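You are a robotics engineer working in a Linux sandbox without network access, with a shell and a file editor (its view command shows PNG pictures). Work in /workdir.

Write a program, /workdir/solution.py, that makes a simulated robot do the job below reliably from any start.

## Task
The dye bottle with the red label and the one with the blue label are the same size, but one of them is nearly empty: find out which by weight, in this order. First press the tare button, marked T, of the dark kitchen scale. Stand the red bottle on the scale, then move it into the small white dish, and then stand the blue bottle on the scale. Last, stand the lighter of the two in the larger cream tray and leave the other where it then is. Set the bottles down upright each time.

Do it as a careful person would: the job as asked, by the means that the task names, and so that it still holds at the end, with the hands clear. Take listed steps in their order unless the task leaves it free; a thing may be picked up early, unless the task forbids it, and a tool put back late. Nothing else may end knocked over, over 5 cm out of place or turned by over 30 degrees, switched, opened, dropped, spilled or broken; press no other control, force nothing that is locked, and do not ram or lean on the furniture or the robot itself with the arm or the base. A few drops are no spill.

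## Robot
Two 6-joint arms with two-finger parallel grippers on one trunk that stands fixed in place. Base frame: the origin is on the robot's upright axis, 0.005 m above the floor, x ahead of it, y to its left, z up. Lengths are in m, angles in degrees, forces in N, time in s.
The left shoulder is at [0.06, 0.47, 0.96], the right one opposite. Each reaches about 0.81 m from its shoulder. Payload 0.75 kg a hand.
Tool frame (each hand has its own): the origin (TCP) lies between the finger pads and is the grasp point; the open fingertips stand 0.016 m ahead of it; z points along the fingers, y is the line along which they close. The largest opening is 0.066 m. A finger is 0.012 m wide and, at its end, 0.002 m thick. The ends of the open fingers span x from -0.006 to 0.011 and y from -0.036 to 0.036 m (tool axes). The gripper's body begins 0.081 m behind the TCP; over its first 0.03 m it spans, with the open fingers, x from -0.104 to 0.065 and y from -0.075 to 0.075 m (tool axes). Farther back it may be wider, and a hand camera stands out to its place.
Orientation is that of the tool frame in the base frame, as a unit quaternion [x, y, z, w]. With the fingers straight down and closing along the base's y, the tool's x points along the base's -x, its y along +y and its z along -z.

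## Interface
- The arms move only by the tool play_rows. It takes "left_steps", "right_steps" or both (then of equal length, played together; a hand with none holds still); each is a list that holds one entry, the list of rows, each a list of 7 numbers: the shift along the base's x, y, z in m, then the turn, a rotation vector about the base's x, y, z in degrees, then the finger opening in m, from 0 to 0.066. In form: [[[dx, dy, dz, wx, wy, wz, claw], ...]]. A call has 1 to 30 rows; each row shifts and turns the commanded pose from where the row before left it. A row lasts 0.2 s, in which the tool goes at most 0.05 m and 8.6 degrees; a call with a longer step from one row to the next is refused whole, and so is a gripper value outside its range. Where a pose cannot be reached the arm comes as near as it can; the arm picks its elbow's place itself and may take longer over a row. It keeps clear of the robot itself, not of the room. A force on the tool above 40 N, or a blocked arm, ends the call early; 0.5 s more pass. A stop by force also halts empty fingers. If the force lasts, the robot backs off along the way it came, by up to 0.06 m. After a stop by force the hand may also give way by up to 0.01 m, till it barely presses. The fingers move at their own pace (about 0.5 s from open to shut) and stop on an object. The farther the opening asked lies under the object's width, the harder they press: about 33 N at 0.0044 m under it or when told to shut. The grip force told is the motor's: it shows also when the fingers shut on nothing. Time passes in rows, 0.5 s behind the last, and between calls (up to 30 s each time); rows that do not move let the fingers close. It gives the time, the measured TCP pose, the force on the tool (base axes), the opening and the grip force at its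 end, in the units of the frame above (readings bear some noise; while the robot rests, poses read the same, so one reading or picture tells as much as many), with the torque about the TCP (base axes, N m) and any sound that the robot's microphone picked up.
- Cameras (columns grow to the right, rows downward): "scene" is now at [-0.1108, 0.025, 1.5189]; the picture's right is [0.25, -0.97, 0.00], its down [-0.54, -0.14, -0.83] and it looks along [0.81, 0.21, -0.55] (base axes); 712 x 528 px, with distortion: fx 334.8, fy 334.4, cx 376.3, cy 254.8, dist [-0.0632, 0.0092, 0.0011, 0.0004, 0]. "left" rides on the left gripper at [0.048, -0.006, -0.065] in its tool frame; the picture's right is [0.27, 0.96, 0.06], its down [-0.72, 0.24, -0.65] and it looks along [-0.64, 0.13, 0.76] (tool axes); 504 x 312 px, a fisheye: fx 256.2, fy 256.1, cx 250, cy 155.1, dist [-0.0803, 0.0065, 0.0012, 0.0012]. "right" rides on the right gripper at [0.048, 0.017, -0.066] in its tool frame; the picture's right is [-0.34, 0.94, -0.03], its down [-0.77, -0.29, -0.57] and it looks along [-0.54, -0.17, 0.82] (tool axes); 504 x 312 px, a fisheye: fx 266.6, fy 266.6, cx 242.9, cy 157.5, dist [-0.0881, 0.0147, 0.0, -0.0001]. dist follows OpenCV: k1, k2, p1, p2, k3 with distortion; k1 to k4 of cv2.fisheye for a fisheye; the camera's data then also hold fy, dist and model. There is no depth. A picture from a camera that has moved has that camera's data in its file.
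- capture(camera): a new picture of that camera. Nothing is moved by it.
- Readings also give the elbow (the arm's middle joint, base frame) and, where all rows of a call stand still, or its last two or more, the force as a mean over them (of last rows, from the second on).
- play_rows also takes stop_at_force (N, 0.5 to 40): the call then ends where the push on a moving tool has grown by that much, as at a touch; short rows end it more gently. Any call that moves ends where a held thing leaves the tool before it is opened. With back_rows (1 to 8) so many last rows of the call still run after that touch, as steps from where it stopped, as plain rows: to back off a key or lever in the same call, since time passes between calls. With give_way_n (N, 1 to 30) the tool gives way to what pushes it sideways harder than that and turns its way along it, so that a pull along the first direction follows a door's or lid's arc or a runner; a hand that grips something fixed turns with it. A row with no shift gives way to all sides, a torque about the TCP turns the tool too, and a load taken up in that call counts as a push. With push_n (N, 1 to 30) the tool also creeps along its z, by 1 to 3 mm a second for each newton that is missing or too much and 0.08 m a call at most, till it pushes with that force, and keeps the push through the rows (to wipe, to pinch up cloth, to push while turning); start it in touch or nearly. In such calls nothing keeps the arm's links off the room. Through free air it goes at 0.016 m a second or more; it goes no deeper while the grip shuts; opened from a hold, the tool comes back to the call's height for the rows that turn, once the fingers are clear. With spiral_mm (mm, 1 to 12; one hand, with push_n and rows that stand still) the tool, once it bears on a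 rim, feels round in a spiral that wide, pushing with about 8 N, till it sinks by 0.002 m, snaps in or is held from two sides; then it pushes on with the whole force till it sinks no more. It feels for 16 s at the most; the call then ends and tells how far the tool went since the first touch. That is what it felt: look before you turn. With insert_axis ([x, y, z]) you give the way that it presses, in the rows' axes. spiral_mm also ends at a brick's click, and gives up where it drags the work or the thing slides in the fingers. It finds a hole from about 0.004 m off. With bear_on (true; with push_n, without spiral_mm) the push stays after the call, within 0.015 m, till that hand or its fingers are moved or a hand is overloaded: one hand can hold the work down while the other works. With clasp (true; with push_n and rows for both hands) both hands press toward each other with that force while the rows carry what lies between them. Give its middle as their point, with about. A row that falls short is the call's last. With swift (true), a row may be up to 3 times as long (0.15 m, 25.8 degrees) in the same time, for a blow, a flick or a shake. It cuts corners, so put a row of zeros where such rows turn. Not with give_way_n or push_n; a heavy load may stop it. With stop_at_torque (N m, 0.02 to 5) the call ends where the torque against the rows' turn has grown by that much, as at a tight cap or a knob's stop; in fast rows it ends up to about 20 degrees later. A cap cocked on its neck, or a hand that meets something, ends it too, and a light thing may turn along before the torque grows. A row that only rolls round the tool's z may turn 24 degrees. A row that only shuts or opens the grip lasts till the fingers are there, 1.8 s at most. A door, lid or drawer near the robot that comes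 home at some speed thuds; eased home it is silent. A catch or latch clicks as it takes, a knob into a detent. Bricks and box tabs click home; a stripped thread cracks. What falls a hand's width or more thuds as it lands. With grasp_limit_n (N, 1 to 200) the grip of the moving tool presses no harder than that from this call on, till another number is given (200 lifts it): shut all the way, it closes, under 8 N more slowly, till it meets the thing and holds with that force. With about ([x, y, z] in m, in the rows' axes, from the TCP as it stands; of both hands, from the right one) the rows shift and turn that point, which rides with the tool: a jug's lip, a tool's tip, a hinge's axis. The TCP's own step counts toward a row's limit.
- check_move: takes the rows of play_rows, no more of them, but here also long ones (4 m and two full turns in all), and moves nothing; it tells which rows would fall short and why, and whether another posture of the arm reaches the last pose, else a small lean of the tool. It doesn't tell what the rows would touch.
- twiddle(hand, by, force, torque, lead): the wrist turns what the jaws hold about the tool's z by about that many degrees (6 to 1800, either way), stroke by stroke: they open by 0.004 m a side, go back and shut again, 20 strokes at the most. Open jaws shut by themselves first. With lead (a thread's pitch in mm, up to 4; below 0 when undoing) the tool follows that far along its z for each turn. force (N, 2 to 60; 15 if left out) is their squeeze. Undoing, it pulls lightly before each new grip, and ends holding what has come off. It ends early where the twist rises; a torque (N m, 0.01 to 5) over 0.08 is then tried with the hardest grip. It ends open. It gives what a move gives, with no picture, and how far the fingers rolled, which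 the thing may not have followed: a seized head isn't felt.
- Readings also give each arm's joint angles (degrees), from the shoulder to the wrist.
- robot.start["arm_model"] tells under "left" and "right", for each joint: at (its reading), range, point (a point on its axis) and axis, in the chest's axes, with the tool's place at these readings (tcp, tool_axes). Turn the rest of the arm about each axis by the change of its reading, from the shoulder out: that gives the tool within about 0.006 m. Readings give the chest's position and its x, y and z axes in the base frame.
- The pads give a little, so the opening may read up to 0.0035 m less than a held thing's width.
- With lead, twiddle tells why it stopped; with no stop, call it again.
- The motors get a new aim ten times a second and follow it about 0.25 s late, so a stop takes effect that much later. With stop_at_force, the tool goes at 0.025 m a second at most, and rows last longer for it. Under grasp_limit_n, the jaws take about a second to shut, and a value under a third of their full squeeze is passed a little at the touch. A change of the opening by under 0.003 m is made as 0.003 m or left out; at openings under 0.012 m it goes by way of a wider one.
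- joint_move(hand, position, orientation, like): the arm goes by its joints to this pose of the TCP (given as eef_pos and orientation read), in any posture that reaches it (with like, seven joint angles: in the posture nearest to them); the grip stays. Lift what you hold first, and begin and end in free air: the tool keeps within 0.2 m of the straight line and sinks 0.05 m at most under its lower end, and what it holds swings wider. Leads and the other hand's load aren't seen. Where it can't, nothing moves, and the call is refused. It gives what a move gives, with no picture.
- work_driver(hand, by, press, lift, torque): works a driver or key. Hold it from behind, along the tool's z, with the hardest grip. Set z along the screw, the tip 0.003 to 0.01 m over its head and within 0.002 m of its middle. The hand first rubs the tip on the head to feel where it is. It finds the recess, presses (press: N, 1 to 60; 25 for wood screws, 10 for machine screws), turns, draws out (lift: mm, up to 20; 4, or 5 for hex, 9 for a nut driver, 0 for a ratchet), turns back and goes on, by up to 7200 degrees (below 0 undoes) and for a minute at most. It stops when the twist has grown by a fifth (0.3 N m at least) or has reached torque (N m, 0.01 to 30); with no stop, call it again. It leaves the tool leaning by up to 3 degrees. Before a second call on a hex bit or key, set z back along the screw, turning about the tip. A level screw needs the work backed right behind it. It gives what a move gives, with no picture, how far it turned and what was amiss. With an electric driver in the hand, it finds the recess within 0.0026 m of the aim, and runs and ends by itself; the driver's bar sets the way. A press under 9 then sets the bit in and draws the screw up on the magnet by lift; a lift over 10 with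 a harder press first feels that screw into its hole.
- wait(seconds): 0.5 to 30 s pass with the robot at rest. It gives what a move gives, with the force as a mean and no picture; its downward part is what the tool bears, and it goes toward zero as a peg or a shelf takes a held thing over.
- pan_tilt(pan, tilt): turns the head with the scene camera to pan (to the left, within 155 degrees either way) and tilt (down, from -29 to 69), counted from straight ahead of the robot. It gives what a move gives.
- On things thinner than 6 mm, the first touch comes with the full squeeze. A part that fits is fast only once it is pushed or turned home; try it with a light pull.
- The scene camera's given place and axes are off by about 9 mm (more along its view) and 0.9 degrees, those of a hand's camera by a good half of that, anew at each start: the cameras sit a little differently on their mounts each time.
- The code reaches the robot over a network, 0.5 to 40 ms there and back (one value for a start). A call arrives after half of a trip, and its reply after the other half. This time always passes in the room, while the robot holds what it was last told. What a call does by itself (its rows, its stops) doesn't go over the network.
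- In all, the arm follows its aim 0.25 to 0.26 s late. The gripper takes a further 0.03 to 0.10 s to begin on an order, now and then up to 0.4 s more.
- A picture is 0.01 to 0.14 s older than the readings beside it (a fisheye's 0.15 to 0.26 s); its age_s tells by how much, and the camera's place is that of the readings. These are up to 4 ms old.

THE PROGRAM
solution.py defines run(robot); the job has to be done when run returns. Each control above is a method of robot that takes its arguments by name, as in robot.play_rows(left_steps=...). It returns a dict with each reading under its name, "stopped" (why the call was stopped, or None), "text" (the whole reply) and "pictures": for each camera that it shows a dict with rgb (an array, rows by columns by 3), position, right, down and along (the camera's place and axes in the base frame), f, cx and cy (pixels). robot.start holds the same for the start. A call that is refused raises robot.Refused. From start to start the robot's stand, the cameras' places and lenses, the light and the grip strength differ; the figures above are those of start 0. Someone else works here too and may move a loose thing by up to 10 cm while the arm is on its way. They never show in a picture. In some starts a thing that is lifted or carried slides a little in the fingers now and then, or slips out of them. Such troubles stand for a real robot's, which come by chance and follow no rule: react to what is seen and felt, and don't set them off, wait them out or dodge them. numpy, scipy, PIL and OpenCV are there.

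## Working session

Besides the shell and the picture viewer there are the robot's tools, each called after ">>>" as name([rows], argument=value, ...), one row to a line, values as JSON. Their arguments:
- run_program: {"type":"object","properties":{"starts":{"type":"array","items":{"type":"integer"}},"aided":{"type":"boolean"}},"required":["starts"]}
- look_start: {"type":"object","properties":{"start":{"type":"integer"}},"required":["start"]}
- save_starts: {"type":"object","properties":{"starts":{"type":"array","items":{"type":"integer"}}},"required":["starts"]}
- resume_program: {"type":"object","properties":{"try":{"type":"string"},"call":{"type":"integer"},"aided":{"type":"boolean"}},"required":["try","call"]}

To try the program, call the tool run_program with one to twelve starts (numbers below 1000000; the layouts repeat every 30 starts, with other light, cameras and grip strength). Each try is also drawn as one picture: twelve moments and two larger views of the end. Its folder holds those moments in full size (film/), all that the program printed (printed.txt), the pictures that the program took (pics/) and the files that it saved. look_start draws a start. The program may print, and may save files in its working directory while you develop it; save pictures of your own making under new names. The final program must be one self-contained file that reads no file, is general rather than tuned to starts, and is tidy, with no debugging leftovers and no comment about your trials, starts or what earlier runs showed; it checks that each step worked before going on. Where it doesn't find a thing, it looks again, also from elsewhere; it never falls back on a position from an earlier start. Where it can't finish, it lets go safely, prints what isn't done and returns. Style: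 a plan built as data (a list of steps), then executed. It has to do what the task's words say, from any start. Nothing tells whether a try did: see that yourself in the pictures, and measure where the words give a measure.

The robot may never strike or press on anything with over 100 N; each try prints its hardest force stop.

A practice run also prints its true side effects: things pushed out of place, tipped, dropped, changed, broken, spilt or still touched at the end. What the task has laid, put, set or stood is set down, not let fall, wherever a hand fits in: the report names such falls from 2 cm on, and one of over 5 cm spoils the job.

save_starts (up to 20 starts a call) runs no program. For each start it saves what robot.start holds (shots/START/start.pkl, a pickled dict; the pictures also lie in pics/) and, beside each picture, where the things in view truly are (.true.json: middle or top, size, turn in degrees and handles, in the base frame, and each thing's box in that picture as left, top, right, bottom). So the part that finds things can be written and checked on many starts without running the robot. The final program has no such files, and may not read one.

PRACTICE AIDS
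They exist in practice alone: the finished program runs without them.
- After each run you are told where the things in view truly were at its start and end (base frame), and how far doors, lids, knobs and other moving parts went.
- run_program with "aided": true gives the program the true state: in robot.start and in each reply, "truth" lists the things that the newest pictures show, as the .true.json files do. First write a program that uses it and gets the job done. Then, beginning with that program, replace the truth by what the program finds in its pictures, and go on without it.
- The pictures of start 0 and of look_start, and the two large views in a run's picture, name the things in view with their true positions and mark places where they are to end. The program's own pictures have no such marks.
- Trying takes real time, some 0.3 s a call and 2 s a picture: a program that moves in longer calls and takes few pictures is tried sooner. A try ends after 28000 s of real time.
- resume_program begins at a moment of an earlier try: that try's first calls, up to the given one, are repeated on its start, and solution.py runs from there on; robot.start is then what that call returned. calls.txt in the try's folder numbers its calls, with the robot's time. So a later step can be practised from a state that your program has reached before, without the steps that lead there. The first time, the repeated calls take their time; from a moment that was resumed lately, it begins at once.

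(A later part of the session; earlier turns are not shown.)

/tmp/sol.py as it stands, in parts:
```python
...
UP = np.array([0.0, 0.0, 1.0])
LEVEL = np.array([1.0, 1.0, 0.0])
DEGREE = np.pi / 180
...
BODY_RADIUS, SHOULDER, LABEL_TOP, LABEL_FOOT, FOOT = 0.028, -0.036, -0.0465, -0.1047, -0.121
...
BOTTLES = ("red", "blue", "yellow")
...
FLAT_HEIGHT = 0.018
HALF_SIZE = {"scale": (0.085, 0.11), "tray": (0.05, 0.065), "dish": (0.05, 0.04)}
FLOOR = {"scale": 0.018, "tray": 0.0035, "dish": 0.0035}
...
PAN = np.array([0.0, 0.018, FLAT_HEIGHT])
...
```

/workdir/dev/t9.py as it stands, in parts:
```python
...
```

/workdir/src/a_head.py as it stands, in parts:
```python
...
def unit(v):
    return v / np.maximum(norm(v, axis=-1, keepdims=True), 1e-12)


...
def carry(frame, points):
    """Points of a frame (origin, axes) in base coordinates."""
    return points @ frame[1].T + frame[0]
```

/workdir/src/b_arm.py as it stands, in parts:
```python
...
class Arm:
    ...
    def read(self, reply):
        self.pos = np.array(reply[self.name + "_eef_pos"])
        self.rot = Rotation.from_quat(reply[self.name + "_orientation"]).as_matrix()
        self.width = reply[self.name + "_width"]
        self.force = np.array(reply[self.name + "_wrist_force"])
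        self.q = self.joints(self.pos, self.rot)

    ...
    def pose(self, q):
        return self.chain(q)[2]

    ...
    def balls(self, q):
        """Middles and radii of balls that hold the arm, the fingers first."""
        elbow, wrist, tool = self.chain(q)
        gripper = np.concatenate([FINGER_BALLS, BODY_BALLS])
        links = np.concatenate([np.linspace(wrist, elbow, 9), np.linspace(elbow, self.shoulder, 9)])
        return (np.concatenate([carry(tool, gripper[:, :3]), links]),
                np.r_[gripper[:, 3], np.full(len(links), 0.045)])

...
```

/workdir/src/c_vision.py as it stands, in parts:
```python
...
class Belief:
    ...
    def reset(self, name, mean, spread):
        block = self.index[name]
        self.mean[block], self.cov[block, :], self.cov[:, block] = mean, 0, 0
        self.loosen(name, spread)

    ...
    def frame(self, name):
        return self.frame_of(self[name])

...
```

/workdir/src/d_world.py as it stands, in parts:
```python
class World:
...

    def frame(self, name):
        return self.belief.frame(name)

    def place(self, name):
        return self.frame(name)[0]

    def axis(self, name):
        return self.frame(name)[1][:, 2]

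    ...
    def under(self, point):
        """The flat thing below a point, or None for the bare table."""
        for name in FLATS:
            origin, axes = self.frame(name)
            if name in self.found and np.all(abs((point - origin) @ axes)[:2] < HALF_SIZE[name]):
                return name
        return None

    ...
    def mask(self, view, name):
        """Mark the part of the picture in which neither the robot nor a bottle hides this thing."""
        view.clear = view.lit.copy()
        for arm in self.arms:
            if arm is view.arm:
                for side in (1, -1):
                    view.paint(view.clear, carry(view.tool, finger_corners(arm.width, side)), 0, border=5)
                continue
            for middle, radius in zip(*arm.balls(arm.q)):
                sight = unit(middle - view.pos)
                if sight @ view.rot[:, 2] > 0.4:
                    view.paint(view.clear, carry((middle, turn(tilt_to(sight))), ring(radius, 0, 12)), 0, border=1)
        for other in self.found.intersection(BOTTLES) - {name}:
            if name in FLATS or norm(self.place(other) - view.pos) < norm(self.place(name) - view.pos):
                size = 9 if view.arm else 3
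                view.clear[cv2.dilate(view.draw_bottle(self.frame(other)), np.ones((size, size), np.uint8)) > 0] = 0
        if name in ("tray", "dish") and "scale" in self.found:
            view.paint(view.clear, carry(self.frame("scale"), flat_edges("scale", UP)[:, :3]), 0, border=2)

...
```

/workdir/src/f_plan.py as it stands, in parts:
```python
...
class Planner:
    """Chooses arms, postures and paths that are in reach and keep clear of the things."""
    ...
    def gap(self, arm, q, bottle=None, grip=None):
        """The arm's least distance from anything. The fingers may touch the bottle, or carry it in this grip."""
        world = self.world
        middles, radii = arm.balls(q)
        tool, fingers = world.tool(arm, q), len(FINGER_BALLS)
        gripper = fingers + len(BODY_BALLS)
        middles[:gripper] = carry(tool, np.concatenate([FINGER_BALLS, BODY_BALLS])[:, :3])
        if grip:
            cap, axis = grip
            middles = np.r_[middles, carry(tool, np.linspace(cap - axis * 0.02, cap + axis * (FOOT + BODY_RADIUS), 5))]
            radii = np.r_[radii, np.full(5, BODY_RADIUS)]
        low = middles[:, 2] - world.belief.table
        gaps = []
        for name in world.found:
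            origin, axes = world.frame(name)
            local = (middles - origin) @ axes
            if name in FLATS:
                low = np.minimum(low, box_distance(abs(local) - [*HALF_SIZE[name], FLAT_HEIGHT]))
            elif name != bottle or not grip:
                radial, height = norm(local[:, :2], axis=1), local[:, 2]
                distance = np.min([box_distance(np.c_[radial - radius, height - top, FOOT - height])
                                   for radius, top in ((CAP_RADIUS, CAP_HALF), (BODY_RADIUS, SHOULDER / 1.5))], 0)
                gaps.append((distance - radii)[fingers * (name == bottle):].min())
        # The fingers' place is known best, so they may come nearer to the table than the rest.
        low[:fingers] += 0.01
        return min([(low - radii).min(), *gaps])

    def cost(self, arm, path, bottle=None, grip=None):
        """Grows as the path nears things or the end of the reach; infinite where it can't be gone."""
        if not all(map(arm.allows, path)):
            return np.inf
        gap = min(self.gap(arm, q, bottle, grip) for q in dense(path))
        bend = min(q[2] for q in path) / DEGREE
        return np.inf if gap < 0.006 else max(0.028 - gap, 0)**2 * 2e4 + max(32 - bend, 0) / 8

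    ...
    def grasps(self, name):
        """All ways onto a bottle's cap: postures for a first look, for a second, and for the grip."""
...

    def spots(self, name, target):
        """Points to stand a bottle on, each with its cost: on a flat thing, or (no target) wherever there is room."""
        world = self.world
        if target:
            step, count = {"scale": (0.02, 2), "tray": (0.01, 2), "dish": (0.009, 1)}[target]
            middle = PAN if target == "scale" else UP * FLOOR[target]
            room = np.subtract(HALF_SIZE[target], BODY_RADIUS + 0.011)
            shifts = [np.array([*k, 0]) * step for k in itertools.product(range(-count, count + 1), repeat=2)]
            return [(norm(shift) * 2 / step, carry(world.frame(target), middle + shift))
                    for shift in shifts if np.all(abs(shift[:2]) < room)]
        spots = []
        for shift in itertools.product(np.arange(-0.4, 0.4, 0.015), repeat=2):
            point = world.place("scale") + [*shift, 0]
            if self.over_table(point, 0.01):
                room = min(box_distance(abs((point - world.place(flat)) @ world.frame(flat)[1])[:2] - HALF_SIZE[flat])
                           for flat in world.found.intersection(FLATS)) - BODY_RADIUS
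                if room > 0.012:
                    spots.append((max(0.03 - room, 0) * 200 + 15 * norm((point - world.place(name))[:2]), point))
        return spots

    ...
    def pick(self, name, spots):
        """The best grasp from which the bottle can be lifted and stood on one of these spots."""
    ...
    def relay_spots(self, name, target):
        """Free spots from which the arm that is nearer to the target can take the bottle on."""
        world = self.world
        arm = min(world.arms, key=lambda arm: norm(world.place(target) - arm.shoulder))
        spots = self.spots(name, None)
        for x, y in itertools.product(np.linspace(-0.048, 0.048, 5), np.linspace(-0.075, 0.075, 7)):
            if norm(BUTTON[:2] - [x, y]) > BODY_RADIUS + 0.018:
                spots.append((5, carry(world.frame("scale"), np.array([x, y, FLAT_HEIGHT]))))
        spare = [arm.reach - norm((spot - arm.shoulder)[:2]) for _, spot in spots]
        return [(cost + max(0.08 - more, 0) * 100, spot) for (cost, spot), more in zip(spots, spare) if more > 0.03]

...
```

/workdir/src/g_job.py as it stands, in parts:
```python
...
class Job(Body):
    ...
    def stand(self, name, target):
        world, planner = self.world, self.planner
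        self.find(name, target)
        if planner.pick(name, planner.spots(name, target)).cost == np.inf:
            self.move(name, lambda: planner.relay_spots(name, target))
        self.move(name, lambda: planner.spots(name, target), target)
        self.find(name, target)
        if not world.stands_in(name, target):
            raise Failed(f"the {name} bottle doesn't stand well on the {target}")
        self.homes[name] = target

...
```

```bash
        name = min(self.grams, key=self.grams.get)
        self.find(name, "tray")
        if not self.world.stands_in(name, "tray"):
            self.stand(name, "tray")
            self.park(*self.arms.values())

    def recover(self):
        """After a mishap: set down what is held, open the hands and take them out of the way."""
        for arm in self.arms.values():
            for name in list(self.world.held) if arm.claw == 0 else []:
                cap, axis = self.world.held[name]
                with contextlib.suppress(Failed):
                    self.put(arm, name, lambda: self.planner.spots(name, None), None)
                with contextlib.suppress(Failed):
                    if self.world.held:
                        self.lower(arm, arm.q, cap + axis * FOOT)
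            with contextlib.suppress(Failed):
                if arm.claw == 0 or self.planner.gap(arm, arm.q) < 0.03:
                    self.withdraw(arm)
        with contextlib.suppress(Failed):
            self.park(*self.arms.values())


PLAN = [
    ("find the things", Job.survey),
    ("have both bottles upright and the scale empty", Job.stand_up),
    ("press the tare button", Job.tare),
    ("stand the red bottle on the scale and read its weight", Job.weigh, "red"),
    ("move the red bottle into the dish", Job.stand, "red", "dish"),
    ("stand the blue bottle on the scale and read its weight", Job.weigh, "blue"),
    ("stand the lighter bottle in the tray", Job.stand_lighter, "tray"),
    ("clear the hands and check the outcome", Job.finish),
]
ATTEMPTS = 5


def run(robot):
    job = Job(robot)
    for number, (title, action, *arguments) in enumerate(PLAN):
        debug("STEP", title)  #DEV
        for _ in range(ATTEMPTS):
            try:
                action(job, *arguments)
                break
            except Failed as trouble:
                print(f"Trouble with '{title}': {trouble}.")
                debug("TROUBLE", trouble)  #DEV
                job.recover()
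        else:
            print("Not done: " + "; ".join(step[0] for step in PLAN[number:]) + ".")
            return
    print("Done.")
E
sed -i 's/^OPEN = 0.066/OPEN, FINGERTIP = 0.066, 0.016/; s/^import itertools/import contextlib\nimport itertools/' src/a_head.py
sed -i 's/^        self.claw = OPEN$/        self.reach = self.upper + self.fore + self.hand - 0.015\n        self.claw = OPEN/' src/b_arm.py
sed -i 's/^        self.held = {}$/        self.held = {}\n        self.trodden = []/' src/d_world.py
cat > dev/devtail.py <<'E'


import pickle, time, traceback
np.set_printoptions(precision=1, suppress=True, linewidth=220)
_out = None; _truth = []; _t = [0]
_TN = {'scale': 'kitchen scale', 'tray': 'finished work tray', 'dish': 'gem dish'}
def debug(*a): print(*a, file=_out, flush=True)
def report(job, camera, seen, wanted):
    w = job.world; s = ''
    for n in FLATS + BOTTLES:
        if n in seen:
            if n in _TN: L = [(np.array(t['centre']) - [0, 0, .009] if 'centre' in t else np.array(t['top']) - [0, 0, .003], 0) for t in _truth if t['name'] == _TN[n]]
            else: L = [(np.array(t['centre']), t['tilt']) for t in _truth if t['name'] == 'dye bottle cap']
            L = [l for l in L if n in _TN or norm(l[0] - w.place(n)) < .06]
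            s += ' ' + n[0].upper()
            if L:
                p, t = min(L, key=lambda l: norm(l[0] - w.place(n))); s += str(((w.place(n) - p) * 1000).round().astype(int).tolist()).replace(' ', '')
                e = np.degrees(np.arccos(min(w.axis(n)[2], 1)))
                if t or e > 1: s += f't{e:.0f}/{t}'
        elif n in wanted: s += ' no-' + n
    debug(f' look {_t[0]:.0f}s', camera, s, (w.belief.tool_error(camera) * [1e3, 1e3, 1e3, 57, 57, 57]).round().astype(int).tolist() if camera in job.arms else '')
class _Log:
    def __init__(s, r): s._r = r; s.start = r.start; s.Refused = r.Refused; s.log = [('start', {}, r.start)]
    def __getattr__(s, n):
        def f(**k):
            o = getattr(s._r, n)(**k); s.log.append((n + ':', k, o)); _truth[:] = o.get('truth') or []; _t[0] = o.get('time_s', _t[0]); return o
        return f
_run = run
def run(robot):
    global _out
    r = _Log(robot); _out = open('out.txt', 'w')
    try: _run(r)
    except Exception: debug(traceback.format_exc()); print(traceback.format_exc()[-500:])
    finally: pickle.dump(r.log, open('log.pkl', 'wb'))
E
cat > dev/build.py <<'E'
import sys,glob
s=''.join(open(f).read() for f in sorted(glob.glob('/workdir/src/*.py')))
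if sys.argv[1]=='dev': s+=open('/workdir/dev/devtail.py').read()
else: s=''.join(l for l in s.splitlines(True) if '#DEV' not in l)
open(sys.argv[2] if sys.argv[2:] else '/workdir/solution.py','w').write(s); compile(s,'s','exec')
E
sed -i 's/^from data import views/debug=lambda *a:None\nfrom data import views/' dev/t1.py
cat > dev/t9.py <<'E'
# planner on the true layouts
import os,sys,glob,json
os.system('python3 /workdir/dev/build.py dev /tmp/sol.py'); exec(open('/tmp/sol.py').read())
def world_of(k):
    d=f'/workdir/shots/{k}'; st=pickle.load(open(d+'/start.pkl','rb')); T=[]
    for kk in range(k%30,120,30):
      for f in glob.glob(f'/workdir/shots/{kk}/pics/*.true.json'):
        t=json.load(open(f)); T+=t if isinstance(t,list) else t['things']
    arms={h:Arm(h,st) for h in('left','right')}; w=World(list(arms.values()))
    g=lambda n:[t for t in T if t['name']==n]
    z=g('kitchen scale')[0]['foot_top_z'][0]; w.belief.reset('table',np.r_[0,0,z,0,0,0],np.zeros(6))
    for n,tn in _TN.items():
        t=g(tn)[0]; w.belief.reset(n,np.r_[t.get('centre',t.get('top'))[:2],0,0,0,t['yaw']*DEGREE],np.zeros(6)); w.found.add(n)
    B=g('dye bottle')+g('dye bottle cap')
    for n,f in(('red','dish'),('blue','tray')):
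        t=min(B,key=lambda t:norm(t['centre']-w.place(f))); w.belief.reset(n,np.r_[t['centre'][:2],.121,0,0,0],np.zeros(6)); w.found.add(n)
        if t['tilt']>50:
            c=np.array([b for b in g('dye bottle cap') if b['tilt']>50][0]['centre']); m=[b for b in g('dye bottle') if b['tilt']>50][0]['centre']
            w.belief.reset(n,np.r_[c-UP*z,tilt_to(unit(c-m))],np.zeros(6))
    m=(w.place('tray')+w.place('dish'))/2; w.belief.reset('yellow',np.r_[(m+unit(m-w.place('scale'))*.18)[:2],.121,0,0,0],np.zeros(6)); w.found.add('yellow')
    for a in arms.values(): a.q=a.parked(); a.pos,a.rot=a.pose(a.q)
    return w
def do(w,P,n,spots):
    way=P.pick(n,spots)
    if way.cost==np.inf: return None
    a=way.arm; g=w.grip(n,w.tool(a,way.path[-1])); l=P.lift(a,way.path[-1],n,g); p=P.put(a,l.path[-1],n,g,spots)
    c=carry(w.tool(a,p.path[-1]),g[0]+g[1]*FOOT); gap=min([P.gap(a,q,n) for q in way.path]+[P.gap(a,q,n) for q in p.path[-1:]])
    w.trodden.append(w.place(n)[:2]); w.belief.reset(n,np.r_[c[:2],FLOOR.get(w.under(c),0)-FOOT,0,0,0],np.zeros(6))
    for b in w.arms: b.q=p.path[-1] if b is a else b.parked(); b.pos,b.rot=b.pose(b.q)
    return f'{a.name[0]}{np.degrees(np.arcsin(-g[1][2])):.0f} c{way.cost:.0f} g{gap*1000:.0f}'
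if __name__=='__main__':
  for k in map(int,sys.argv[1:]) if sys.argv[1:] else range(30):
    try: w=world_of(k)
    except IndexError: print(k,'no truth'); continue
    P=Planner(w); t=time.time(); pr=P.press(); s=f'{k} press {pr.arm.name[0]}{pr.cost:.0f}'
    for n,tg in[('red',None)]*(not w.upright('red'))+[('red','scale'),('red','dish'),('blue','scale'),('red','tray')]:
        r=do(w,P,n,P.spots(n,tg))
        if r is None and tg: r=f'RELAY {do(w,P,n,P.relay_spots(n,tg))} {w.under(w.place(n))} {do(w,P,n,P.spots(n,tg))}'
        s+=f' | {r}'
    print(s,f'{time.time()-t:.1f}s')
E
OMP_NUM_THREADS=1 python3 dev/t9.py
```

```text
0 press l9 | l35 c18 g10 | l35 c17 g10 | l35 c17 g10 | l35 c17 g10 47.0s
1 press linf | RELAY None None None | RELAY None None None | RELAY None None None | RELAY None None None 3.6s
2 press linf | RELAY None None None | RELAY None None None | RELAY None None None | RELAY None None None 3.4s
3 press r7 | r35 c12 g14 | r35 c10 g14 | r35 c11 g14 | r45 c12 g14 15.7s
4 press l8 | l35 c17 g11 | l30 c16 g11 | l35 c16 g11 | l35 c16 g11 35.3s
5 press linf | RELAY None None None | RELAY None None None | RELAY None None None | RELAY None None None 3.6s
6 press l7 | l35 c12 g14 | l35 c10 g14 | l35 c11 g14 | l35 c11 g14 9.2s
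7 press r8 | r35 c17 g11 | r35 c15 g11 | r35 c16 g11 | r35 c16 g11 43.2s
8 press l7 | l35 c14 g13 | l35 c12 g13 | l35 c13 g13 | l35 c13 g13 16.3s
9 press r7 | r35 c15 g12 | r35 c14 g12 | r35 c14 g12 | r35 c14 g12 32.0s
10 press linf | RELAY None None None | RELAY None None None | RELAY None None None | RELAY None None None 3.3s
11 press linf | RELAY None None None | RELAY None None None | RELAY None None None | RELAY None None None 3.6s
12 press linf | RELAY None None None | RELAY None None None | RELAY None None None | RELAY None None None 3.5s
13 press linf | RELAY None None None | RELAY None None None | RELAY None None None | RELAY None None None 2.9s
14 press r7 | r35 c14 g13 | r35 c12 g13 | r35 c13 g13 | r40 c13 g13 22.0s
15 press l8 | l35 c17 g11 | l25 c17 g11 | l35 c16 g11 | l30 c16 g11 33.9s
16 press linf | RELAY None None None | RELAY None None None | RELAY None None None | RELAY None None None 3.0s
17 press l9 | l35 c20 g9 | l35 c19 g9 | l35 c19 g9 | l35 c19 g9 62.8s
18 press linf | None | RELAY None None None | RELAY None None None | RELAY None None None | RELAY None None None 1.7s
19 press l10 | l35 c21 g9 | l30 c20 g9 | l35 c20 g9 | l35 c20 g9 62.7s
20 press r7 | r35 c11 g15 | r35 c9 g15 | r35 c10 g15 | r35 c10 g15 6.4s
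21 press linf | RELAY None None None | RELAY None None None | RELAY None None None | RELAY None None None 2.3s
22 press linf | RELAY None None None | RELAY None None None | RELAY None None None | RELAY None None None 3.1s
23 press l7 | r35 c15 g12 | r20 c16 g12 | l35 c15 g12 | l15 c16 g12 17.5s
24 press linf | RELAY None None None | RELAY None None None | RELAY None None None | RELAY None None None 2.8s
25 press linf | RELAY None None None | RELAY None None None | RELAY None None None | RELAY None None None 2.8s
26 press linf | RELAY None None None | RELAY None None None | RELAY None None None | RELAY None None None 3.1s
27 press linf | RELAY None None None | RELAY None None None | RELAY None None None | RELAY None None None 3.3s
28 press linf | RELAY None None None | RELAY None None None | RELAY None None None | RELAY None None None 3.5s
29 press linf | RELAY None None None | RELAY None None None | RELAY None None None | RELAY None None None 3.4s
```

```bash
cd /workdir; sed -i 's/np.linspace(elbow, self.shoulder, 9)\])/np.linspace(elbow, self.shoulder, 9)[1:-3]])/' src/b_arm.py; OMP_NUM_THREADS=1 timeout 500 python3 dev/t9.py
```

```text
0 press l7 | l35 c3 g51 | l35 c1 g51 | l35 c2 g51 | l35 c2 g51 0.9s
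1 press r7 | r35 c3 g35 | r35 c1 g51 | r35 c2 g51 | r50 c3 g40 1.4s
2 press l7 | l35 c3 g51 | l35 c1 g45 | l35 c2 g51 | l35 c2 g38 0.9s
3 press r7 | r50 c4 g36 | r35 c2 g51 | r35 c2 g51 | r50 c4 g38 1.9s
4 press l7 | l35 c3 g51 | l30 c2 g43 | l35 c2 g51 | l35 c2 g42 1.0s
5 press l7 | r35 c3 g51 | l30 c3 g44 | l35 c2 g51 | l35 c2 g38 1.1s
6 press l7 | l35 c3 g51 | l35 c1 g50 | l35 c2 g51 | l35 c2 g42 1.0s
7 press r7 | r35 c3 g33 | r35 c1 g51 | r35 c2 g51 | r45 c3 g34 1.1s
8 press l7 | l35 c3 g51 | l35 c1 g42 | l35 c2 g51 | l35 c2 g31 1.0s
9 press r7 | r35 c3 g33 | r35 c1 g51 | r35 c2 g51 | r35 c2 g28 1.0s
10 press l7 | l35 c3 g51 | l35 c1 g48 | l35 c2 g51 | l35 c2 g47 1.0s
11 press r7 | r35 c4 g22 | r35 c1 g51 | r35 c2 g51 | r60 c4 g50 3.3s
12 press r7 | r35 c3 g51 | r35 c1 g51 | r35 c2 g51 | r35 c2 g37 1.0s
13 press r7 | r35 c3 g51 | r35 c1 g51 | l35 c3 g51 | RELAY r35 c12 g28 scale None 17.8s
14 press r7 | r35 c3 g39 | r35 c1 g51 | r35 c2 g51 | r50 c4 g37 1.3s
15 press l7 | r35 c3 g51 | r30 c2 g49 | l35 c3 g51 | l30 c2 g29 1.0s
16 press l7 | l35 c3 g51 | l25 c3 g35 | l35 c2 g51 | l30 c3 g35 0.9s
17 press l7 | l35 c3 g51 | l35 c1 g51 | l35 c2 g51 | l35 c2 g38 0.9s
18 press r7 | None | RELAY None None None | RELAY None None None | RELAY None None None | RELAY None None None 17.8s
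19 press l7 | l35 c3 g51 | l30 c2 g44 | l35 c2 g51 | l35 c2 g37 1.0s
20 press r7 | r35 c3 g28 | r35 c1 g51 | r35 c2 g51 | r45 c3 g35 1.2s
21 press r7 | r35 c3 g51 | r15 c4 g46 | l30 c4 g49 | RELAY None dish None 12.2s
22 press l7 | l35 c3 g51 | l35 c1 g47 | l35 c2 g51 | l35 c1 g38 1.0s
23 press l7 | r35 c3 g51 | r20 c3 g47 | l35 c3 g51 | l20 c6 g17 1.0s
24 press l7 | l35 c3 g51 | l35 c1 g51 | l35 c2 g51 | l35 c2 g44 1.0s
25 press l7 | l35 c3 g51 | l25 c4 g43 | l35 c2 g51 | l25 c3 g37 1.0s
26 press l7 | r35 c3 g49 | r35 c1 g51 | l35 c3 g51 | l25 c10 g10 1.0s
27 press l7 | l35 c3 g51 | l35 c1 g46 | l35 c2 g51 | l35 c2 g38 1.2s
28 press l7 | l35 c3 g50 | l35 c2 g39 | l35 c2 g50 | l35 c2 g51 1.1s
29 press l7 | l35 c3 g51 | l35 c1 g42 | l35 c2 g51 | l35 c1 g33 1.3s
```

```bash
cd /workdir; python3 - <<'E'
s=open('src/f_plan.py').read()
s=s.replace('''        low[:fingers] += 0.01
        return min([(low - radii).min(), *gaps])''','''        low -= radii
        return min([5 * (low[:fingers].min() + 0.005), low[fingers:].min(), *gaps])''')
open('src/f_plan.py','w').write(s)
E
cd dev; cat > t10.py <<'E'
from t9 import *
np.set_printoptions(precision=3)
for k in (13,21,26,23):
    w=world_of(k); P=Planner(w); print(k,{n:w.place(n)[:2] for n in w.found},w.belief['scale'][5]/DEGREE,w.arms[0].reach)
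    do(w,P,'red',P.spots('red','scale')); do(w,P,'red',P.spots('red','dish')); s=''
    for x,y in itertools.product((-.04,0,.04),repeat=2):
        p=carry(w.frame('scale'),PAN+[x,y,0]); w.belief.reset('blue',np.r_[p[:2],.139,0,0,0],np.zeros(6)); way=P.pick('red',P.spots('red','tray')); s+=f' ({x},{y}) {way.cost:.1f}{way.arm.name[0] if way.arm else ""}'
    print(s)
w=world_of(18); P=Planner(w); print(w.place('red'),w.axis('red'),w.belief.table,{n:w.place(n)[:2] for n in w.found},len(P.spots('red',None)))
G=[g for g in P.grasps('red') if g.arm.name=='right']
G.sort(key=lambda g:max(q[4] for q in g.path))
for g in G[:8]: print(g.cost,(g.path[0]/DEGREE).round(),(g.path[-1]/DEGREE).round(),[round(P.gap(g.arm,q,'red'),3) for q in g.path],np.degrees(np.arcsin(-g.arm.pose(g.path[0])[1][:,2]@w.axis('red'))).round())
E
OMP_NUM_THREADS=1 python3 t10.py | sed 's/np.float64//g;s/array//g'
```

```text
13 {'dish': ([ 0.644, -0.151]), 'blue': ([0.574, 0.097]), 'red': ([ 0.566, -0.196]), 'scale': ([ 0.486, -0.047]), 'tray': ([0.65 , 0.024]), 'yellow': ([ 0.826, -0.082])} -141.0 0.7906554854714392
 (-0.04,-0.04) inf (-0.04,0) inf (-0.04,0.04) inf (0,-0.04) 16.0r (0,0) inf (0,0.04) inf (0.04,-0.04) 12.5r (0.04,0) 12.5r (0.04,0.04) 58.5r
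21 {'dish': ([ 0.722, -0.12 ]), 'blue': ([0.601, 0.125]), 'red': ([ 0.643, -0.175]), 'scale': ([ 0.535, -0.04 ]), 'tray': ([0.688, 0.069]), 'yellow': ([ 0.884, -0.01 ])} -139.0 0.7905078336288396
 (-0.04,-0.04) inf (-0.04,0) inf (-0.04,0.04) inf (0,-0.04) inf (0,0) inf (0,0.04) inf (0.04,-0.04) inf (0.04,0) inf (0.04,0.04) inf
26 {'dish': ([ 0.6  , -0.033]), 'blue': ([0.521, 0.222]), 'red': ([ 0.52, -0.07]), 'scale': ([0.447, 0.083]), 'tray': ([0.617, 0.153]), 'yellow': ([0.787, 0.035])} -143.0 0.7906356210198539
 (-0.04,-0.04) 15.1l (-0.04,0) inf (-0.04,0.04) inf (0,-0.04) 4.3l (0,0) 10.8l (0,0.04) inf (0.04,-0.04) 4.0l (0.04,0) 4.0l (0.04,0.04) 7.0l
23 {'dish': ([ 0.641, -0.01 ]), 'blue': ([0.54 , 0.234]), 'red': ([ 0.549, -0.078]), 'scale': ([0.462, 0.078]), 'tray': ([0.631, 0.153]), 'yellow': ([0.816, 0.065])} -137.0 0.7905919639635924
 (-0.04,-0.04) 11.9l (-0.04,0) inf (-0.04,0.04) inf (0,-0.04) 4.6l (0,0) 7.4l (0,0.04) inf (0.04,-0.04) 4.6l (0.04,0) 4.6l (0.04,0.04) 5.0l
[ 0.439 -0.41   0.941] [ 0.975 -0.174 -0.139] 0.91 {'dish': ([ 0.372, -0.467]), 'blue': ([ 0.439, -0.41 ]), 'red': ([ 0.439, -0.41 ]), 'scale': ([ 0.34 , -0.272]), 'tray': ([ 0.514, -0.349]), 'yellow': ([ 0.552, -0.551])} 44
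inf [   2.   28.   67.   12.  101. -168.] [   3.   29.   80.   12.   87. -170.] [(0.044), (0.016), (0.007)] 10.0
inf [   4.   31.   63.    9.  104. -165.] [   5.   31.   77.    8.   90. -167.] [(0.045), (0.017), (0.01)] 12.0
inf [   0.   32.   63.   15.  105. -169.] [   1.   32.   77.   15.   91. -171.] [(0.044), (0.015), (0.003)] 15.0
12.830302303091816 [   6.   32.   61.    4.  106. -163.] [   7.   32.   76.    4.   92. -164.] [(0.046), (0.017), (0.01)] 12.0
11.931346865736835 [   9.   33.   60.   -0.  107. -161.] [   9.   32.   75.   -0.   93. -161.] [(0.044), (0.016), (0.01)] 11.0
inf [   3.   35.   59.   10.  110. -166.] [   4.   34.   74.   10.   95. -168.] [(0.046), (0.017), (0.01)] 17.0
inf [  -1.   35.   59.   18.  110. -170.] [   0.   35.   74.   17.   96. -173.] [(0.041), (0.015), (-0.002)] 19.0
11.097365430637874 [  12.   36.   56.   -5.  112. -158.] [  12.   35.   72.   -5.   98. -157.] [(0.043), (0.015), (0.01)] 13.0
```

```bash
cd /workdir; python3 - <<'E'
s=open('src/f_plan.py').read()
a=s.index("    def spots(self"); b=s.index("        spots = []\n        for shift in itertools.product(np.arange")
s=s[:a]+'''    def spots_on(self, target):
        """Points of a flat thing to stand a bottle on, each with its cost. The middle is best, but a bottle
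        on the scale should leave room for one that waits in the dish to get to the tray."""
        world, frame = self.world, self.world.frame(target)
        step, count = {"scale": (0.015, 2), "tray": (0.01, 2), "dish": (0.009, 1)}[target]
        middle = PAN if target == "scale" else UP * FLOOR[target]
        room, best = np.subtract(HALF_SIZE[target], BODY_RADIUS + 0.011), 0
        if target == "scale" and any(world.under(world.place(name)) == "dish" for name in world.bottles()):
            passage = (world.place("dish") + world.place("tray")) / 2
            best = unit((carry(frame, middle) - passage) * LEVEL) @ frame[1] * 0.045
        shifts = [np.array([*k, 0]) * step for k in itertools.product(range(-count, count + 1), repeat=2)]
        return [(norm(shift - best) * 2 / step, carry(frame, middle + shift))
                for shift in shifts if np.all(abs(shift[:2]) < room)]

    def free_spots(self, name):
        """Points of the bare table with room for a bottle, each with its cost."""
        world = self.world
'''+s[b:]
s=s.replace("spots = self.spots(name, None)","spots = self.free_spots(name)")
s=s.replace('''                spots.append((5, carry(world.frame("scale"), np.array([x, y, FLAT_HEIGHT]))))''','''                point = carry(world.frame("scale"), np.array([x, y, FLAT_HEIGHT]))
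                room = min(norm((point - world.place(other))[:2]) for other in world.bottles() - {name})
                spots.append((2 + max(0.12 - room, 0) * 300, point))''')
open('src/f_plan.py','w').write(s)
s=open('src/d_world.py').read()
s=s.replace("self.found.intersection(BOTTLES) - {name}","self.bottles() - {name}").replace('''    def frame(self, name):''','''    def bottles(self):
        return self.found.intersection(BOTTLES)

    def frame(self, name):''')
open('src/d_world.py','w').write(s)
s=open('src/g_job.py').read()
s=s.replace("planner.spots(name, None)","planner.free_spots(name)").replace("planner.spots(name, target)","planner.spots_on(target)")
open('src/g_job.py','w').write(s)
s=open('dev/t9.py').read()
s=s.replace("P.spots(n,tg)","(P.spots_on(tg) if tg else P.free_spots(n))").replace("        t=min(B,","        t=min([b for b in B if n=='red' or b['tilt']<50],")
open('dev/t9.py','w').write(s)
E
OMP_NUM_THREADS=1 timeout 500 python3 dev/t9.py 0 1 3 11 13 14 18 21 23 25 26; python3 dev/build.py dev
```

```text
0 press l2 | l35 c3 g51 | l35 c1 g51 | l35 c3 g51 | l35 c2 g51 1.0s
1 press r2 | r35 c3 g35 | r35 c1 g51 | r35 c2 g51 | r50 c3 g40 1.5s
3 press r2 | r50 c4 g36 | r35 c2 g51 | r35 c2 g51 | r50 c4 g38 2.3s
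11 press r2 | r35 c4 g22 | r35 c1 g51 | r35 c2 g51 | r60 c4 g50 4.6s
13 press r2 | r35 c3 g51 | r35 c1 g51 | l35 c3 g51 | r10 c13 g26 3.7s
14 press r2 | r35 c3 g39 | r35 c1 g51 | r35 c3 g51 | r50 c4 g37 1.5s
18 press r2 | r16 c8 g36 | r35 c2 g45 | r35 c1 g51 | r35 c2 g51 | r55 c4 g47 2.8s
21 press r3 | r35 c3 g51 | r15 c4 g46 | l35 c4 g51 | RELAY r10 c22 g18 scale None 2.1s
23 press l2 | r35 c3 g51 | r20 c3 g47 | l35 c3 g51 | l15 c4 g29 1.0s
25 press l2 | l35 c3 g51 | l25 c4 g43 | l35 c2 g51 | l25 c3 g48 1.0s
26 press l2 | r35 c3 g49 | r35 c1 g51 | l35 c3 g51 | l25 c3 g46 0.9s
```

>>> run_program(starts=[0,1], aided=true)

```text
start 0: the program ran to its end; ended at 183 s after 157 calls; force stops 0; side effects: none; picture: runs/009_start0/film.png
truly, at the start (base frame, m): kitchen scale tare button middle [0.338, 0.173, 0.924], slid to -0.0 (shut 0.0, open 0.002); dye bottle middle [0.555, 0.006, 0.968], turned 119.0 degrees; kitchen scale pan top [0.45, 0.137, 0.923], turned -136.0 degrees; gem dish top [0.639, 0.083, 0.908], turned 144.0 degrees; dye bottle middle [0.5, 0.32, 0.968], turned 151.0 degrees; finished work tray top [0.582, 0.251, 0.908], turned 133.0 degrees; dye bottle cap middle [0.5, 0.32, 1.026], turned 151.0 degrees; kitchen scale middle [0.437, 0.15, 0.914], turned -136.0 degrees; finished work tray middle [0.582, 0.251, 0.914], turned 133.0 degrees; dye bottle cap middle [0.555, 0.006, 1.026], turned 119.0 degrees
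truly, at the end (base frame, m): kitchen scale tare button middle [0.338, 0.173, 0.924], slid to -0.0 (shut 0.0, open 0.002); dye bottle middle [0.579, 0.247, 0.972], turned 141.0 degrees; kitchen scale pan top [0.45, 0.137, 0.923], turned -136.0 degrees; gem dish top [0.639, 0.083, 0.908], turned 144.0 degrees; dye bottle middle [0.408, 0.137, 0.986], turned 126.0 degrees; finished work tray top [0.582, 0.251, 0.908], turned 133.0 degrees
truly, parts that move: kitchen scale tare button slides from 0 (shut) to 2 (open) mm: -0 at the start, -0 to 2 on the way, -0 at the end
The red bottle weighs 71 g.
The blue bottle weighs 196 g.
Done.

start 1: the program ran to its end; ended at 170 s after 107 calls; force stops 0; side effects: none; picture: runs/009_start1/film.png
truly, at the start (base frame, m): kitchen scale tare button middle [0.315, -0.188, 0.933], slid to -0.0 (shut 0.0, open 0.002); dye bottle middle [0.328, -0.448, 0.977], turned 93.0 degrees; kitchen scale pan top [0.371, -0.291, 0.932], turned -179.0 degrees; gem dish top [0.417, -0.479, 0.917], turned 99.0 degrees; dye bottle middle [0.54, -0.226, 0.977], turned 89.0 degrees; finished work tray top [0.542, -0.348, 0.917], turned 96.0 degrees; dye bottle cap middle [0.328, -0.448, 1.035], turned 93.0 degrees; kitchen scale middle [0.371, -0.273, 0.923], turned -179.0 degrees; dye bottle cap middle [0.54, -0.226, 1.035], turned 89.0 degrees; gem dish middle [0.417, -0.479, 0.923], turned 99.0 degrees; finished work tray middle [0.542, -0.348, 0.923], turned 96.0 degrees; dye bottle cap middle [0.604, -0.527, 1.035], turned 83.0 degrees; dye bottle middle [0.604, -0.527, 0.977], turned 83.0 degrees
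truly, at the end (base frame, m): kitchen scale tare button middle [0.311, -0.185, 0.928], slid to -0.0 (shut 0.0, open 0.002); dye bottle middle [0.328, -0.448, 0.977], turned 93.0 degrees; kitchen scale pan top [0.358, -0.293, 0.93], turned 176.0 degrees; gem dish top [0.417, -0.479, 0.917], turned 99.0 degrees; dye bottle middle [0.54, -0.226, 0.977], turned 89.0 degrees; finished work tray top [0.542, -0.348, 0.917], turned 96.0 degrees; dye bottle cap middle [0.328, -0.448, 1.035], turned 93.0 degrees; gem dish middle [0.417, -0.479, 0.923], turned 99.0 degrees; dye bottle cap middle [0.604, -0.527, 1.035], turned 83.0 degrees; dye bottle middle [0.604, -0.527, 0.977], turned 83.0 degrees
truly, parts that move: kitchen scale tare button slides from 0 (shut) to 2 (open) mm: -0 at the start, -0 to 0.1 on the way, -0 at the end
Trouble with 'press the tare button': the tare button didn't take.
Trouble with 'press the tare button': the tare button didn't take.
Trouble with 'press the tare button': the tare button didn't take.
Trouble with 'press the tare button': the tare button didn't take.
Trouble with 'press the tare button': the tare button didn't take.
Not done: press the tare button; stand the red bottle on the scale and read its weight; move the red bottle into the dish; stand the blue bottle on the scale and read its weight; stand the lighter bottle in the tray; clear the hands and check the outcome.
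```

```bash
cd /workdir; head -42 runs/009_start1/out.txt | cut -c1-170; echo; grep -v "   go" runs/009_start0/out.txt | awk '/^   (lower|press)/{printf "%s",$0; next}{print}' | sed 's/   lower/ L/g'| cut -c1-200 | head -70
```

```text
STEP find the things
   go left 46 [ 14.5 -54.7 -33.9] [ 1.8 -0.2 -3.5] 0.066   
   go left 46 [-0.1  0.7 -2.4] [ 1.6 -0.1 -7.2] 0.066   
   go right 36 [ 22.5  49.5 -12.3] [ 8.3 -3.5 11.4] 0.066   
   go right 36 [ 0.7 -0.5 -0.8] [ 5.1 -3.3  6. ] 0.066   
    new place scene ('scale', 79, 80, 7, None)
    new place scene ('red', 108, 108, 4, None)
    new place scene ('blue', 108, 108, 5, None)
    new place scene ('yellow', 110, 110, 5, None)
    new place scene ('tray', 56, 56, 2, None)
    new place scene ('dish', 28, 28, 0, None)
 look 19s scene  S T[5,3,-6] D[3,4,-6] R[5,6,-6] B Y[4,4,-6] 
STEP have both bottles upright and the scale empty
STEP press the tare button
  way scale right 2.1 [ 44.3   9.2 106.5   8.7  45.6 156.5] pitch 69.0
   go right 77 [-145.8 -225.7   23.5] [ 1.8 -1.5  8.5] 0.066   
   go right 77 [ -39.7 -115.5   -6.5] [-10.7  -2.9  -4.3] 0.066   
   go right 77 [ -2.4  -5.4 -14.1] [-11.7  -6.4  -4.4] 0.066   
    new place right ('yellow', 87, 87, 14, 44)
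    new place right ('tray', 43, 43, 2, 51)
 look 38s right  S[12,-14,-7] T[-5,3,-7] no-dish Y[-23,-2,-7] [-2, 6, 0, -4, 2, -2]
  way scale right 0.6 [ 38.2   8.8 106.9  14.5  49.6 151.4] pitch 70.0
   go right 40 [ 59.8 -46.7   3.7] [12.7  7.4  2. ] 0.066   
   go right 40 [ 1.6 -2.4  1.4] [13.1  9.5  4.2] 0.066   
 look 48s right  no-scale R[-9,-12,-7] [4, 5, 0, -4, 0, -4]
 look 48s scene  S[-3,-14,-7] no-tray D[-11,-15,-7] R[-9,-12,-7] B[-4,-18,-7] 
  way scale right 0.6 [ 40.2   5.8 110.8  15.5  47.5 153. ] pitch 69.0
   go right 5 [-0.3 -1.8  1. ] [11.4  8.3  2.1] 0.066   
 look 52s right  no-scale [3, 5, 0, -4, 1, -3]
    new place scene ('yellow', 54, 54, 2, 28)
 look 52s scene  S[-3,-13,-7] no-tray D[-11,-16,-7] R[-9,-12,-7] B[-3,-18,-7] Y[-11,-19,-7] 
   go right 3  [8.7 9.2 1.5] 0.0   
   go right 2 [-0.1  0.1  0.7] [1.8 2.  7.1] 0.0   
   go right 1 [ 0.2 -0.4 -0.2] [2.4 1.2 6.5] 0.0   
   press [ 0.2 -0.4  5.5] 0
   go right 1 [1.  0.2 1.2] [ 3.3  1.1 15.9] 0.0   
   press [1.  0.2 3.7] 0.0011999999999999789
   go right 1 [ 0.4 -0.   2.4] [ 2.5  0.3 17.6] 0.0   
   press [ 0.4 -0.   3.1] 0.0035999999999999366
   go right 1 [-0.1 -0.   2.6] [-1.1 -2.4 15.6] 0.0   
   press [-0.1 -0.   2.7] 0.006199999999999983
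   go right 1 [-0.3  0.2  1.9] [-15.7 -11.3  10.4] 0.0   

STEP find the things
    new place scene ('scale', 80, 80, 3, None)
    new place scene ('red', 108, 108, 10, None)
    new place scene ('blue', 108, 108, 8, None)
    new place scene ('yellow', 108, 108, 5, None)
    new place scene ('tray', 56, 56, 3, None)
    new place scene ('dish', 49, 51, 2, None)
 look 14s scene  S T[14,1,-5] D[11,1,-5] R B[13,3,-5] Y 
STEP have both bottles upright and the scale empty
STEP press the tare button
  way scale left 1.6 [ -42.1   13.6  102.7   -8.7   44.9 -156.6] pitch 69.0
 look 21s left  S[1,2,3] [3, 0, -1, 0, 0, -1]
  way scale left 0.6 [ -43.9   11.5  103.7   -7.9   45.8 -156.9] pitch 69.0
 look 23s left  S[1,3,3] [2, 0, 0, 0, 0, -1]
   press [-0.1  1.1  4.1] 0   press [-1.1 -0.3  2.1] 0.0010000000000000009   press [ 0.1  0.3 -0.9] 0.0010000000000000009   press [ 0.7  0.3 -2.8] 0.002100000000000102   press [ 1.4 -0.1 -4. ] 0.00390
 look 36s left  S[1,3,3] T[2,1,3] B[2,2,2] [2, -1, 0, 0, 0, 0]
display 0 0.96 [1.1 1.1]
 look 38s left  S[1,3,3] T[3,0,3] B[2,2,2] [2, -1, 0, 0, 0, 0]
display 0 0.96 [1.1 1.1]
STEP stand the red bottle on the scale and read its weight
 look 38s scene  S[1,3,2] T[2,1,2] D[1,0,2] R[1,1,2] Y[2,1,2] 
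  way red left 1.1 [ -38.5   46.4   49.2  -28.8   34.5 -144. ] pitch 35.0
 look 42s left  R[2,3,2] [2, -1, 0, 0, 0, -1]
  way red left 0.4 [ -38.3   46.1   49.9  -29.    34.  -143. ] pitch 34.0
 look 43s left  R[1,4,2] [2, -1, -1, 0, 0, -1]
 look 46s shut  R[1,6,1] 
 look 48s left  no-scale R[1,3,1]t2/0 [2, 0, -1, 0, 0, -1]
 look 48s scene  S[1,4,2] T[1,3,2] D[0,3,2] R[2,4,2] B[1,4,2] 
  put red scale seen 0.8 miss 171 [ 1.8 -0.   1.2] [ 46.6  -0.1 -33.3]
 look 54s left  S[1,4,2] D[0,3,2] R[1,5,3]t1/0 [2, 0, 0, 0, 0, 0]
 look 54s scene  S[1,5,2] no-tray D[0,2,2] R[1,5,3] Y[1,5,2] 
  put red scale seen 2.2 miss 4 [ 2.3 -0.1  0.4] [ 46.9  -0.7 -32.9]
 L 13.0 3.4 L 10.2 1.2 L 6.3 0.1 L 2.0 -0.3 L 0.4 2.4 L -0.0 3.6 look 64s scene  S[1,5,2] T[1,3,2] D[-1,2,2] R[2,4,0] B Y[1,5,2] 
 look 64s left  S[1,5,2] D[0,3,2] R[0,4,3] Y[1,4,2] [2, -1, 0, 0, 0, -1]
display 71 0.97 [1. 1.]
 look 67s left  S[1,5,2] D[0,3,2] R[0,4,3] Y[1,4,2] [2, -1, 0, 0, 0, -1]
display 71 0.96 [1. 1.]
STEP move the red bottle into the dish
  way red left 0.3 [ -33.5   13.2   96.   -45.3   24.7 -123.9] pitch 35.0
 look 69s left  S[1,5,2] D[1,3,2] R[0,4,2] Y[0,4,2] [2, -1, -1, 0, 0, -1]
  way red left 0.3 [ -33.4   13.2   95.9  -45.3   24.8 -124.1] pitch 35.0
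 look 71s left  S[1,5,2] D[0,3,2] R[0,4,2] Y[0,4,2] [2, 0, 0, 0, 0, -1]
 look 75s shut  R[-1,4,2] 
 look 76s left  D[1,3,2] R[0,4,2] [2, -1, 0, 0, 0, -1]
 look 76s scene  S[1,5,2] no-tray D[0,3,2] R[0,4,2] Y[1,4,2] 
  put red dish seen 0.9 miss 195 [ 3.7 -0.5 -2.3] [ 46.4  -0.4 -33.6]
 look 85s left  D[-1,4,2] R[1,2,0]t2/1 Y[1,5,2] [3, -1, -2, 1, 1, -1]
 look 85s scene  S[1,5,2] T[1,3,2] D[-1,3,2] R[1,3,1]t2/1 B[1,5,2] 
  put red dish seen 2.2 miss 9 [ 3.2 -0.1 -1.1] [ 47.4   1.4 -32.2]
 look 87s left  no-dish R[0,4,1]t2/2 Y[0,4,2] [2, 0, -1, 0, 0, -1]
 look 87s scene  S[1,5,2] T[1,3,2] D[-2,2,2] R[0,4,2]t1/2 B[1,4,2] 
  put red dish seen 3.2 miss 3 [ 3.2  0.1 -1.3] [ 46.    0.5 -34.1]
 L 21.9 -0.4 L 14.8 -3.1 L 13.9 3.1 L 5.6 -4.3 L 0.8 -0.8 L 0.3 3.5 L 0.1 3.8 look 101s scene  S[1,5,2] T[1,3,2] D[-2,2,2] R[3,4,1] B[1,4,2] 
STEP stand the blue bottle on the scale and read its weight
  way blue left 2.2 [ -10.7    6.3  108.1  -56.5   21.9 -111.3] pitch 34.0
 look 104s left  S[1,5,2] T[1,3,2] R[2,5,2] B[0,4,2] [4, 0, 0, 0, 0, -1]
  way blue left 1.6 [ -10.6    5.8  108.5  -55.7   22.4 -112.2] pitch 35.0
 look 107s left  S[1,4,2] T[1,4,2] R[2,5,1] B[-1,4,2] [3, 0, 0, 0, 0, -1]
 look 111s shut  B[-1,5,2] 
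 look 113s left  S[1,4,2] T[1,4,2] R[2,5,1] B[-1,4,0]t2/1 [3, 0, -1, 0, 0, -1]
 look 113s scene  S[1,4,2] T[1,4,2] D[-3,3,2] R[3,5,1] B[-1,4,1]t1/1 Y[-1,6,1] 
  put blue scale seen 2.1 miss 202 [ 1.1  0.6 -1.4] [ 46.2   2.2 -33.8]
 look 119s left  S[1,4,2] D[-2,4,2] R[2,5,1] B[0,5,2]t1/2 [2, 0, 0, 0, 0, -1]
 look 119s scene  S[1,5,2] no-tray D[-3,4,2] R[3,5,1] B[1,5,1]t1/2 Y[0,6,1] 
  put blue scale seen 3.4 miss 4 [ 1.2  0.3 -1.2] [ 46.4   0.5 -33.6]
 L 12.1 4.5 L 11.8 3.7 L 8.9 1.1 look 126s left  S[1,4,2] D[-2,4,2] R[3,5,1]t1/0 B[0,5,1]t1/1 [2, 0, -1, 0, 0, -1]
 look 126s scene  S[1,5,2] no-tray D[-3,4,2] R[3,5,0]t1/0 B[1,4,1]t0/1 Y[0,6,1] 
  put blue scale seen 3.4 miss 2 [ 1.6  0.2 -1.8] [ 46.4   1.1 -33.6]
 L 6.8 -0.7 L 4.2 1.4 L -0.2 -0.4 L -0.7 3.5 L -0.9 3.8 look 135s scene  S[0,5,2] no-tray D[-3,4,2] R[3,5,0] B[3,4,-1] Y[0,6,1] 
 look 135s left  S[1,5,2] D[-3,4,2] R[3,5,0]t1/0 B[0,4,2] [2, -1, 0, 0, 0, -1]
```

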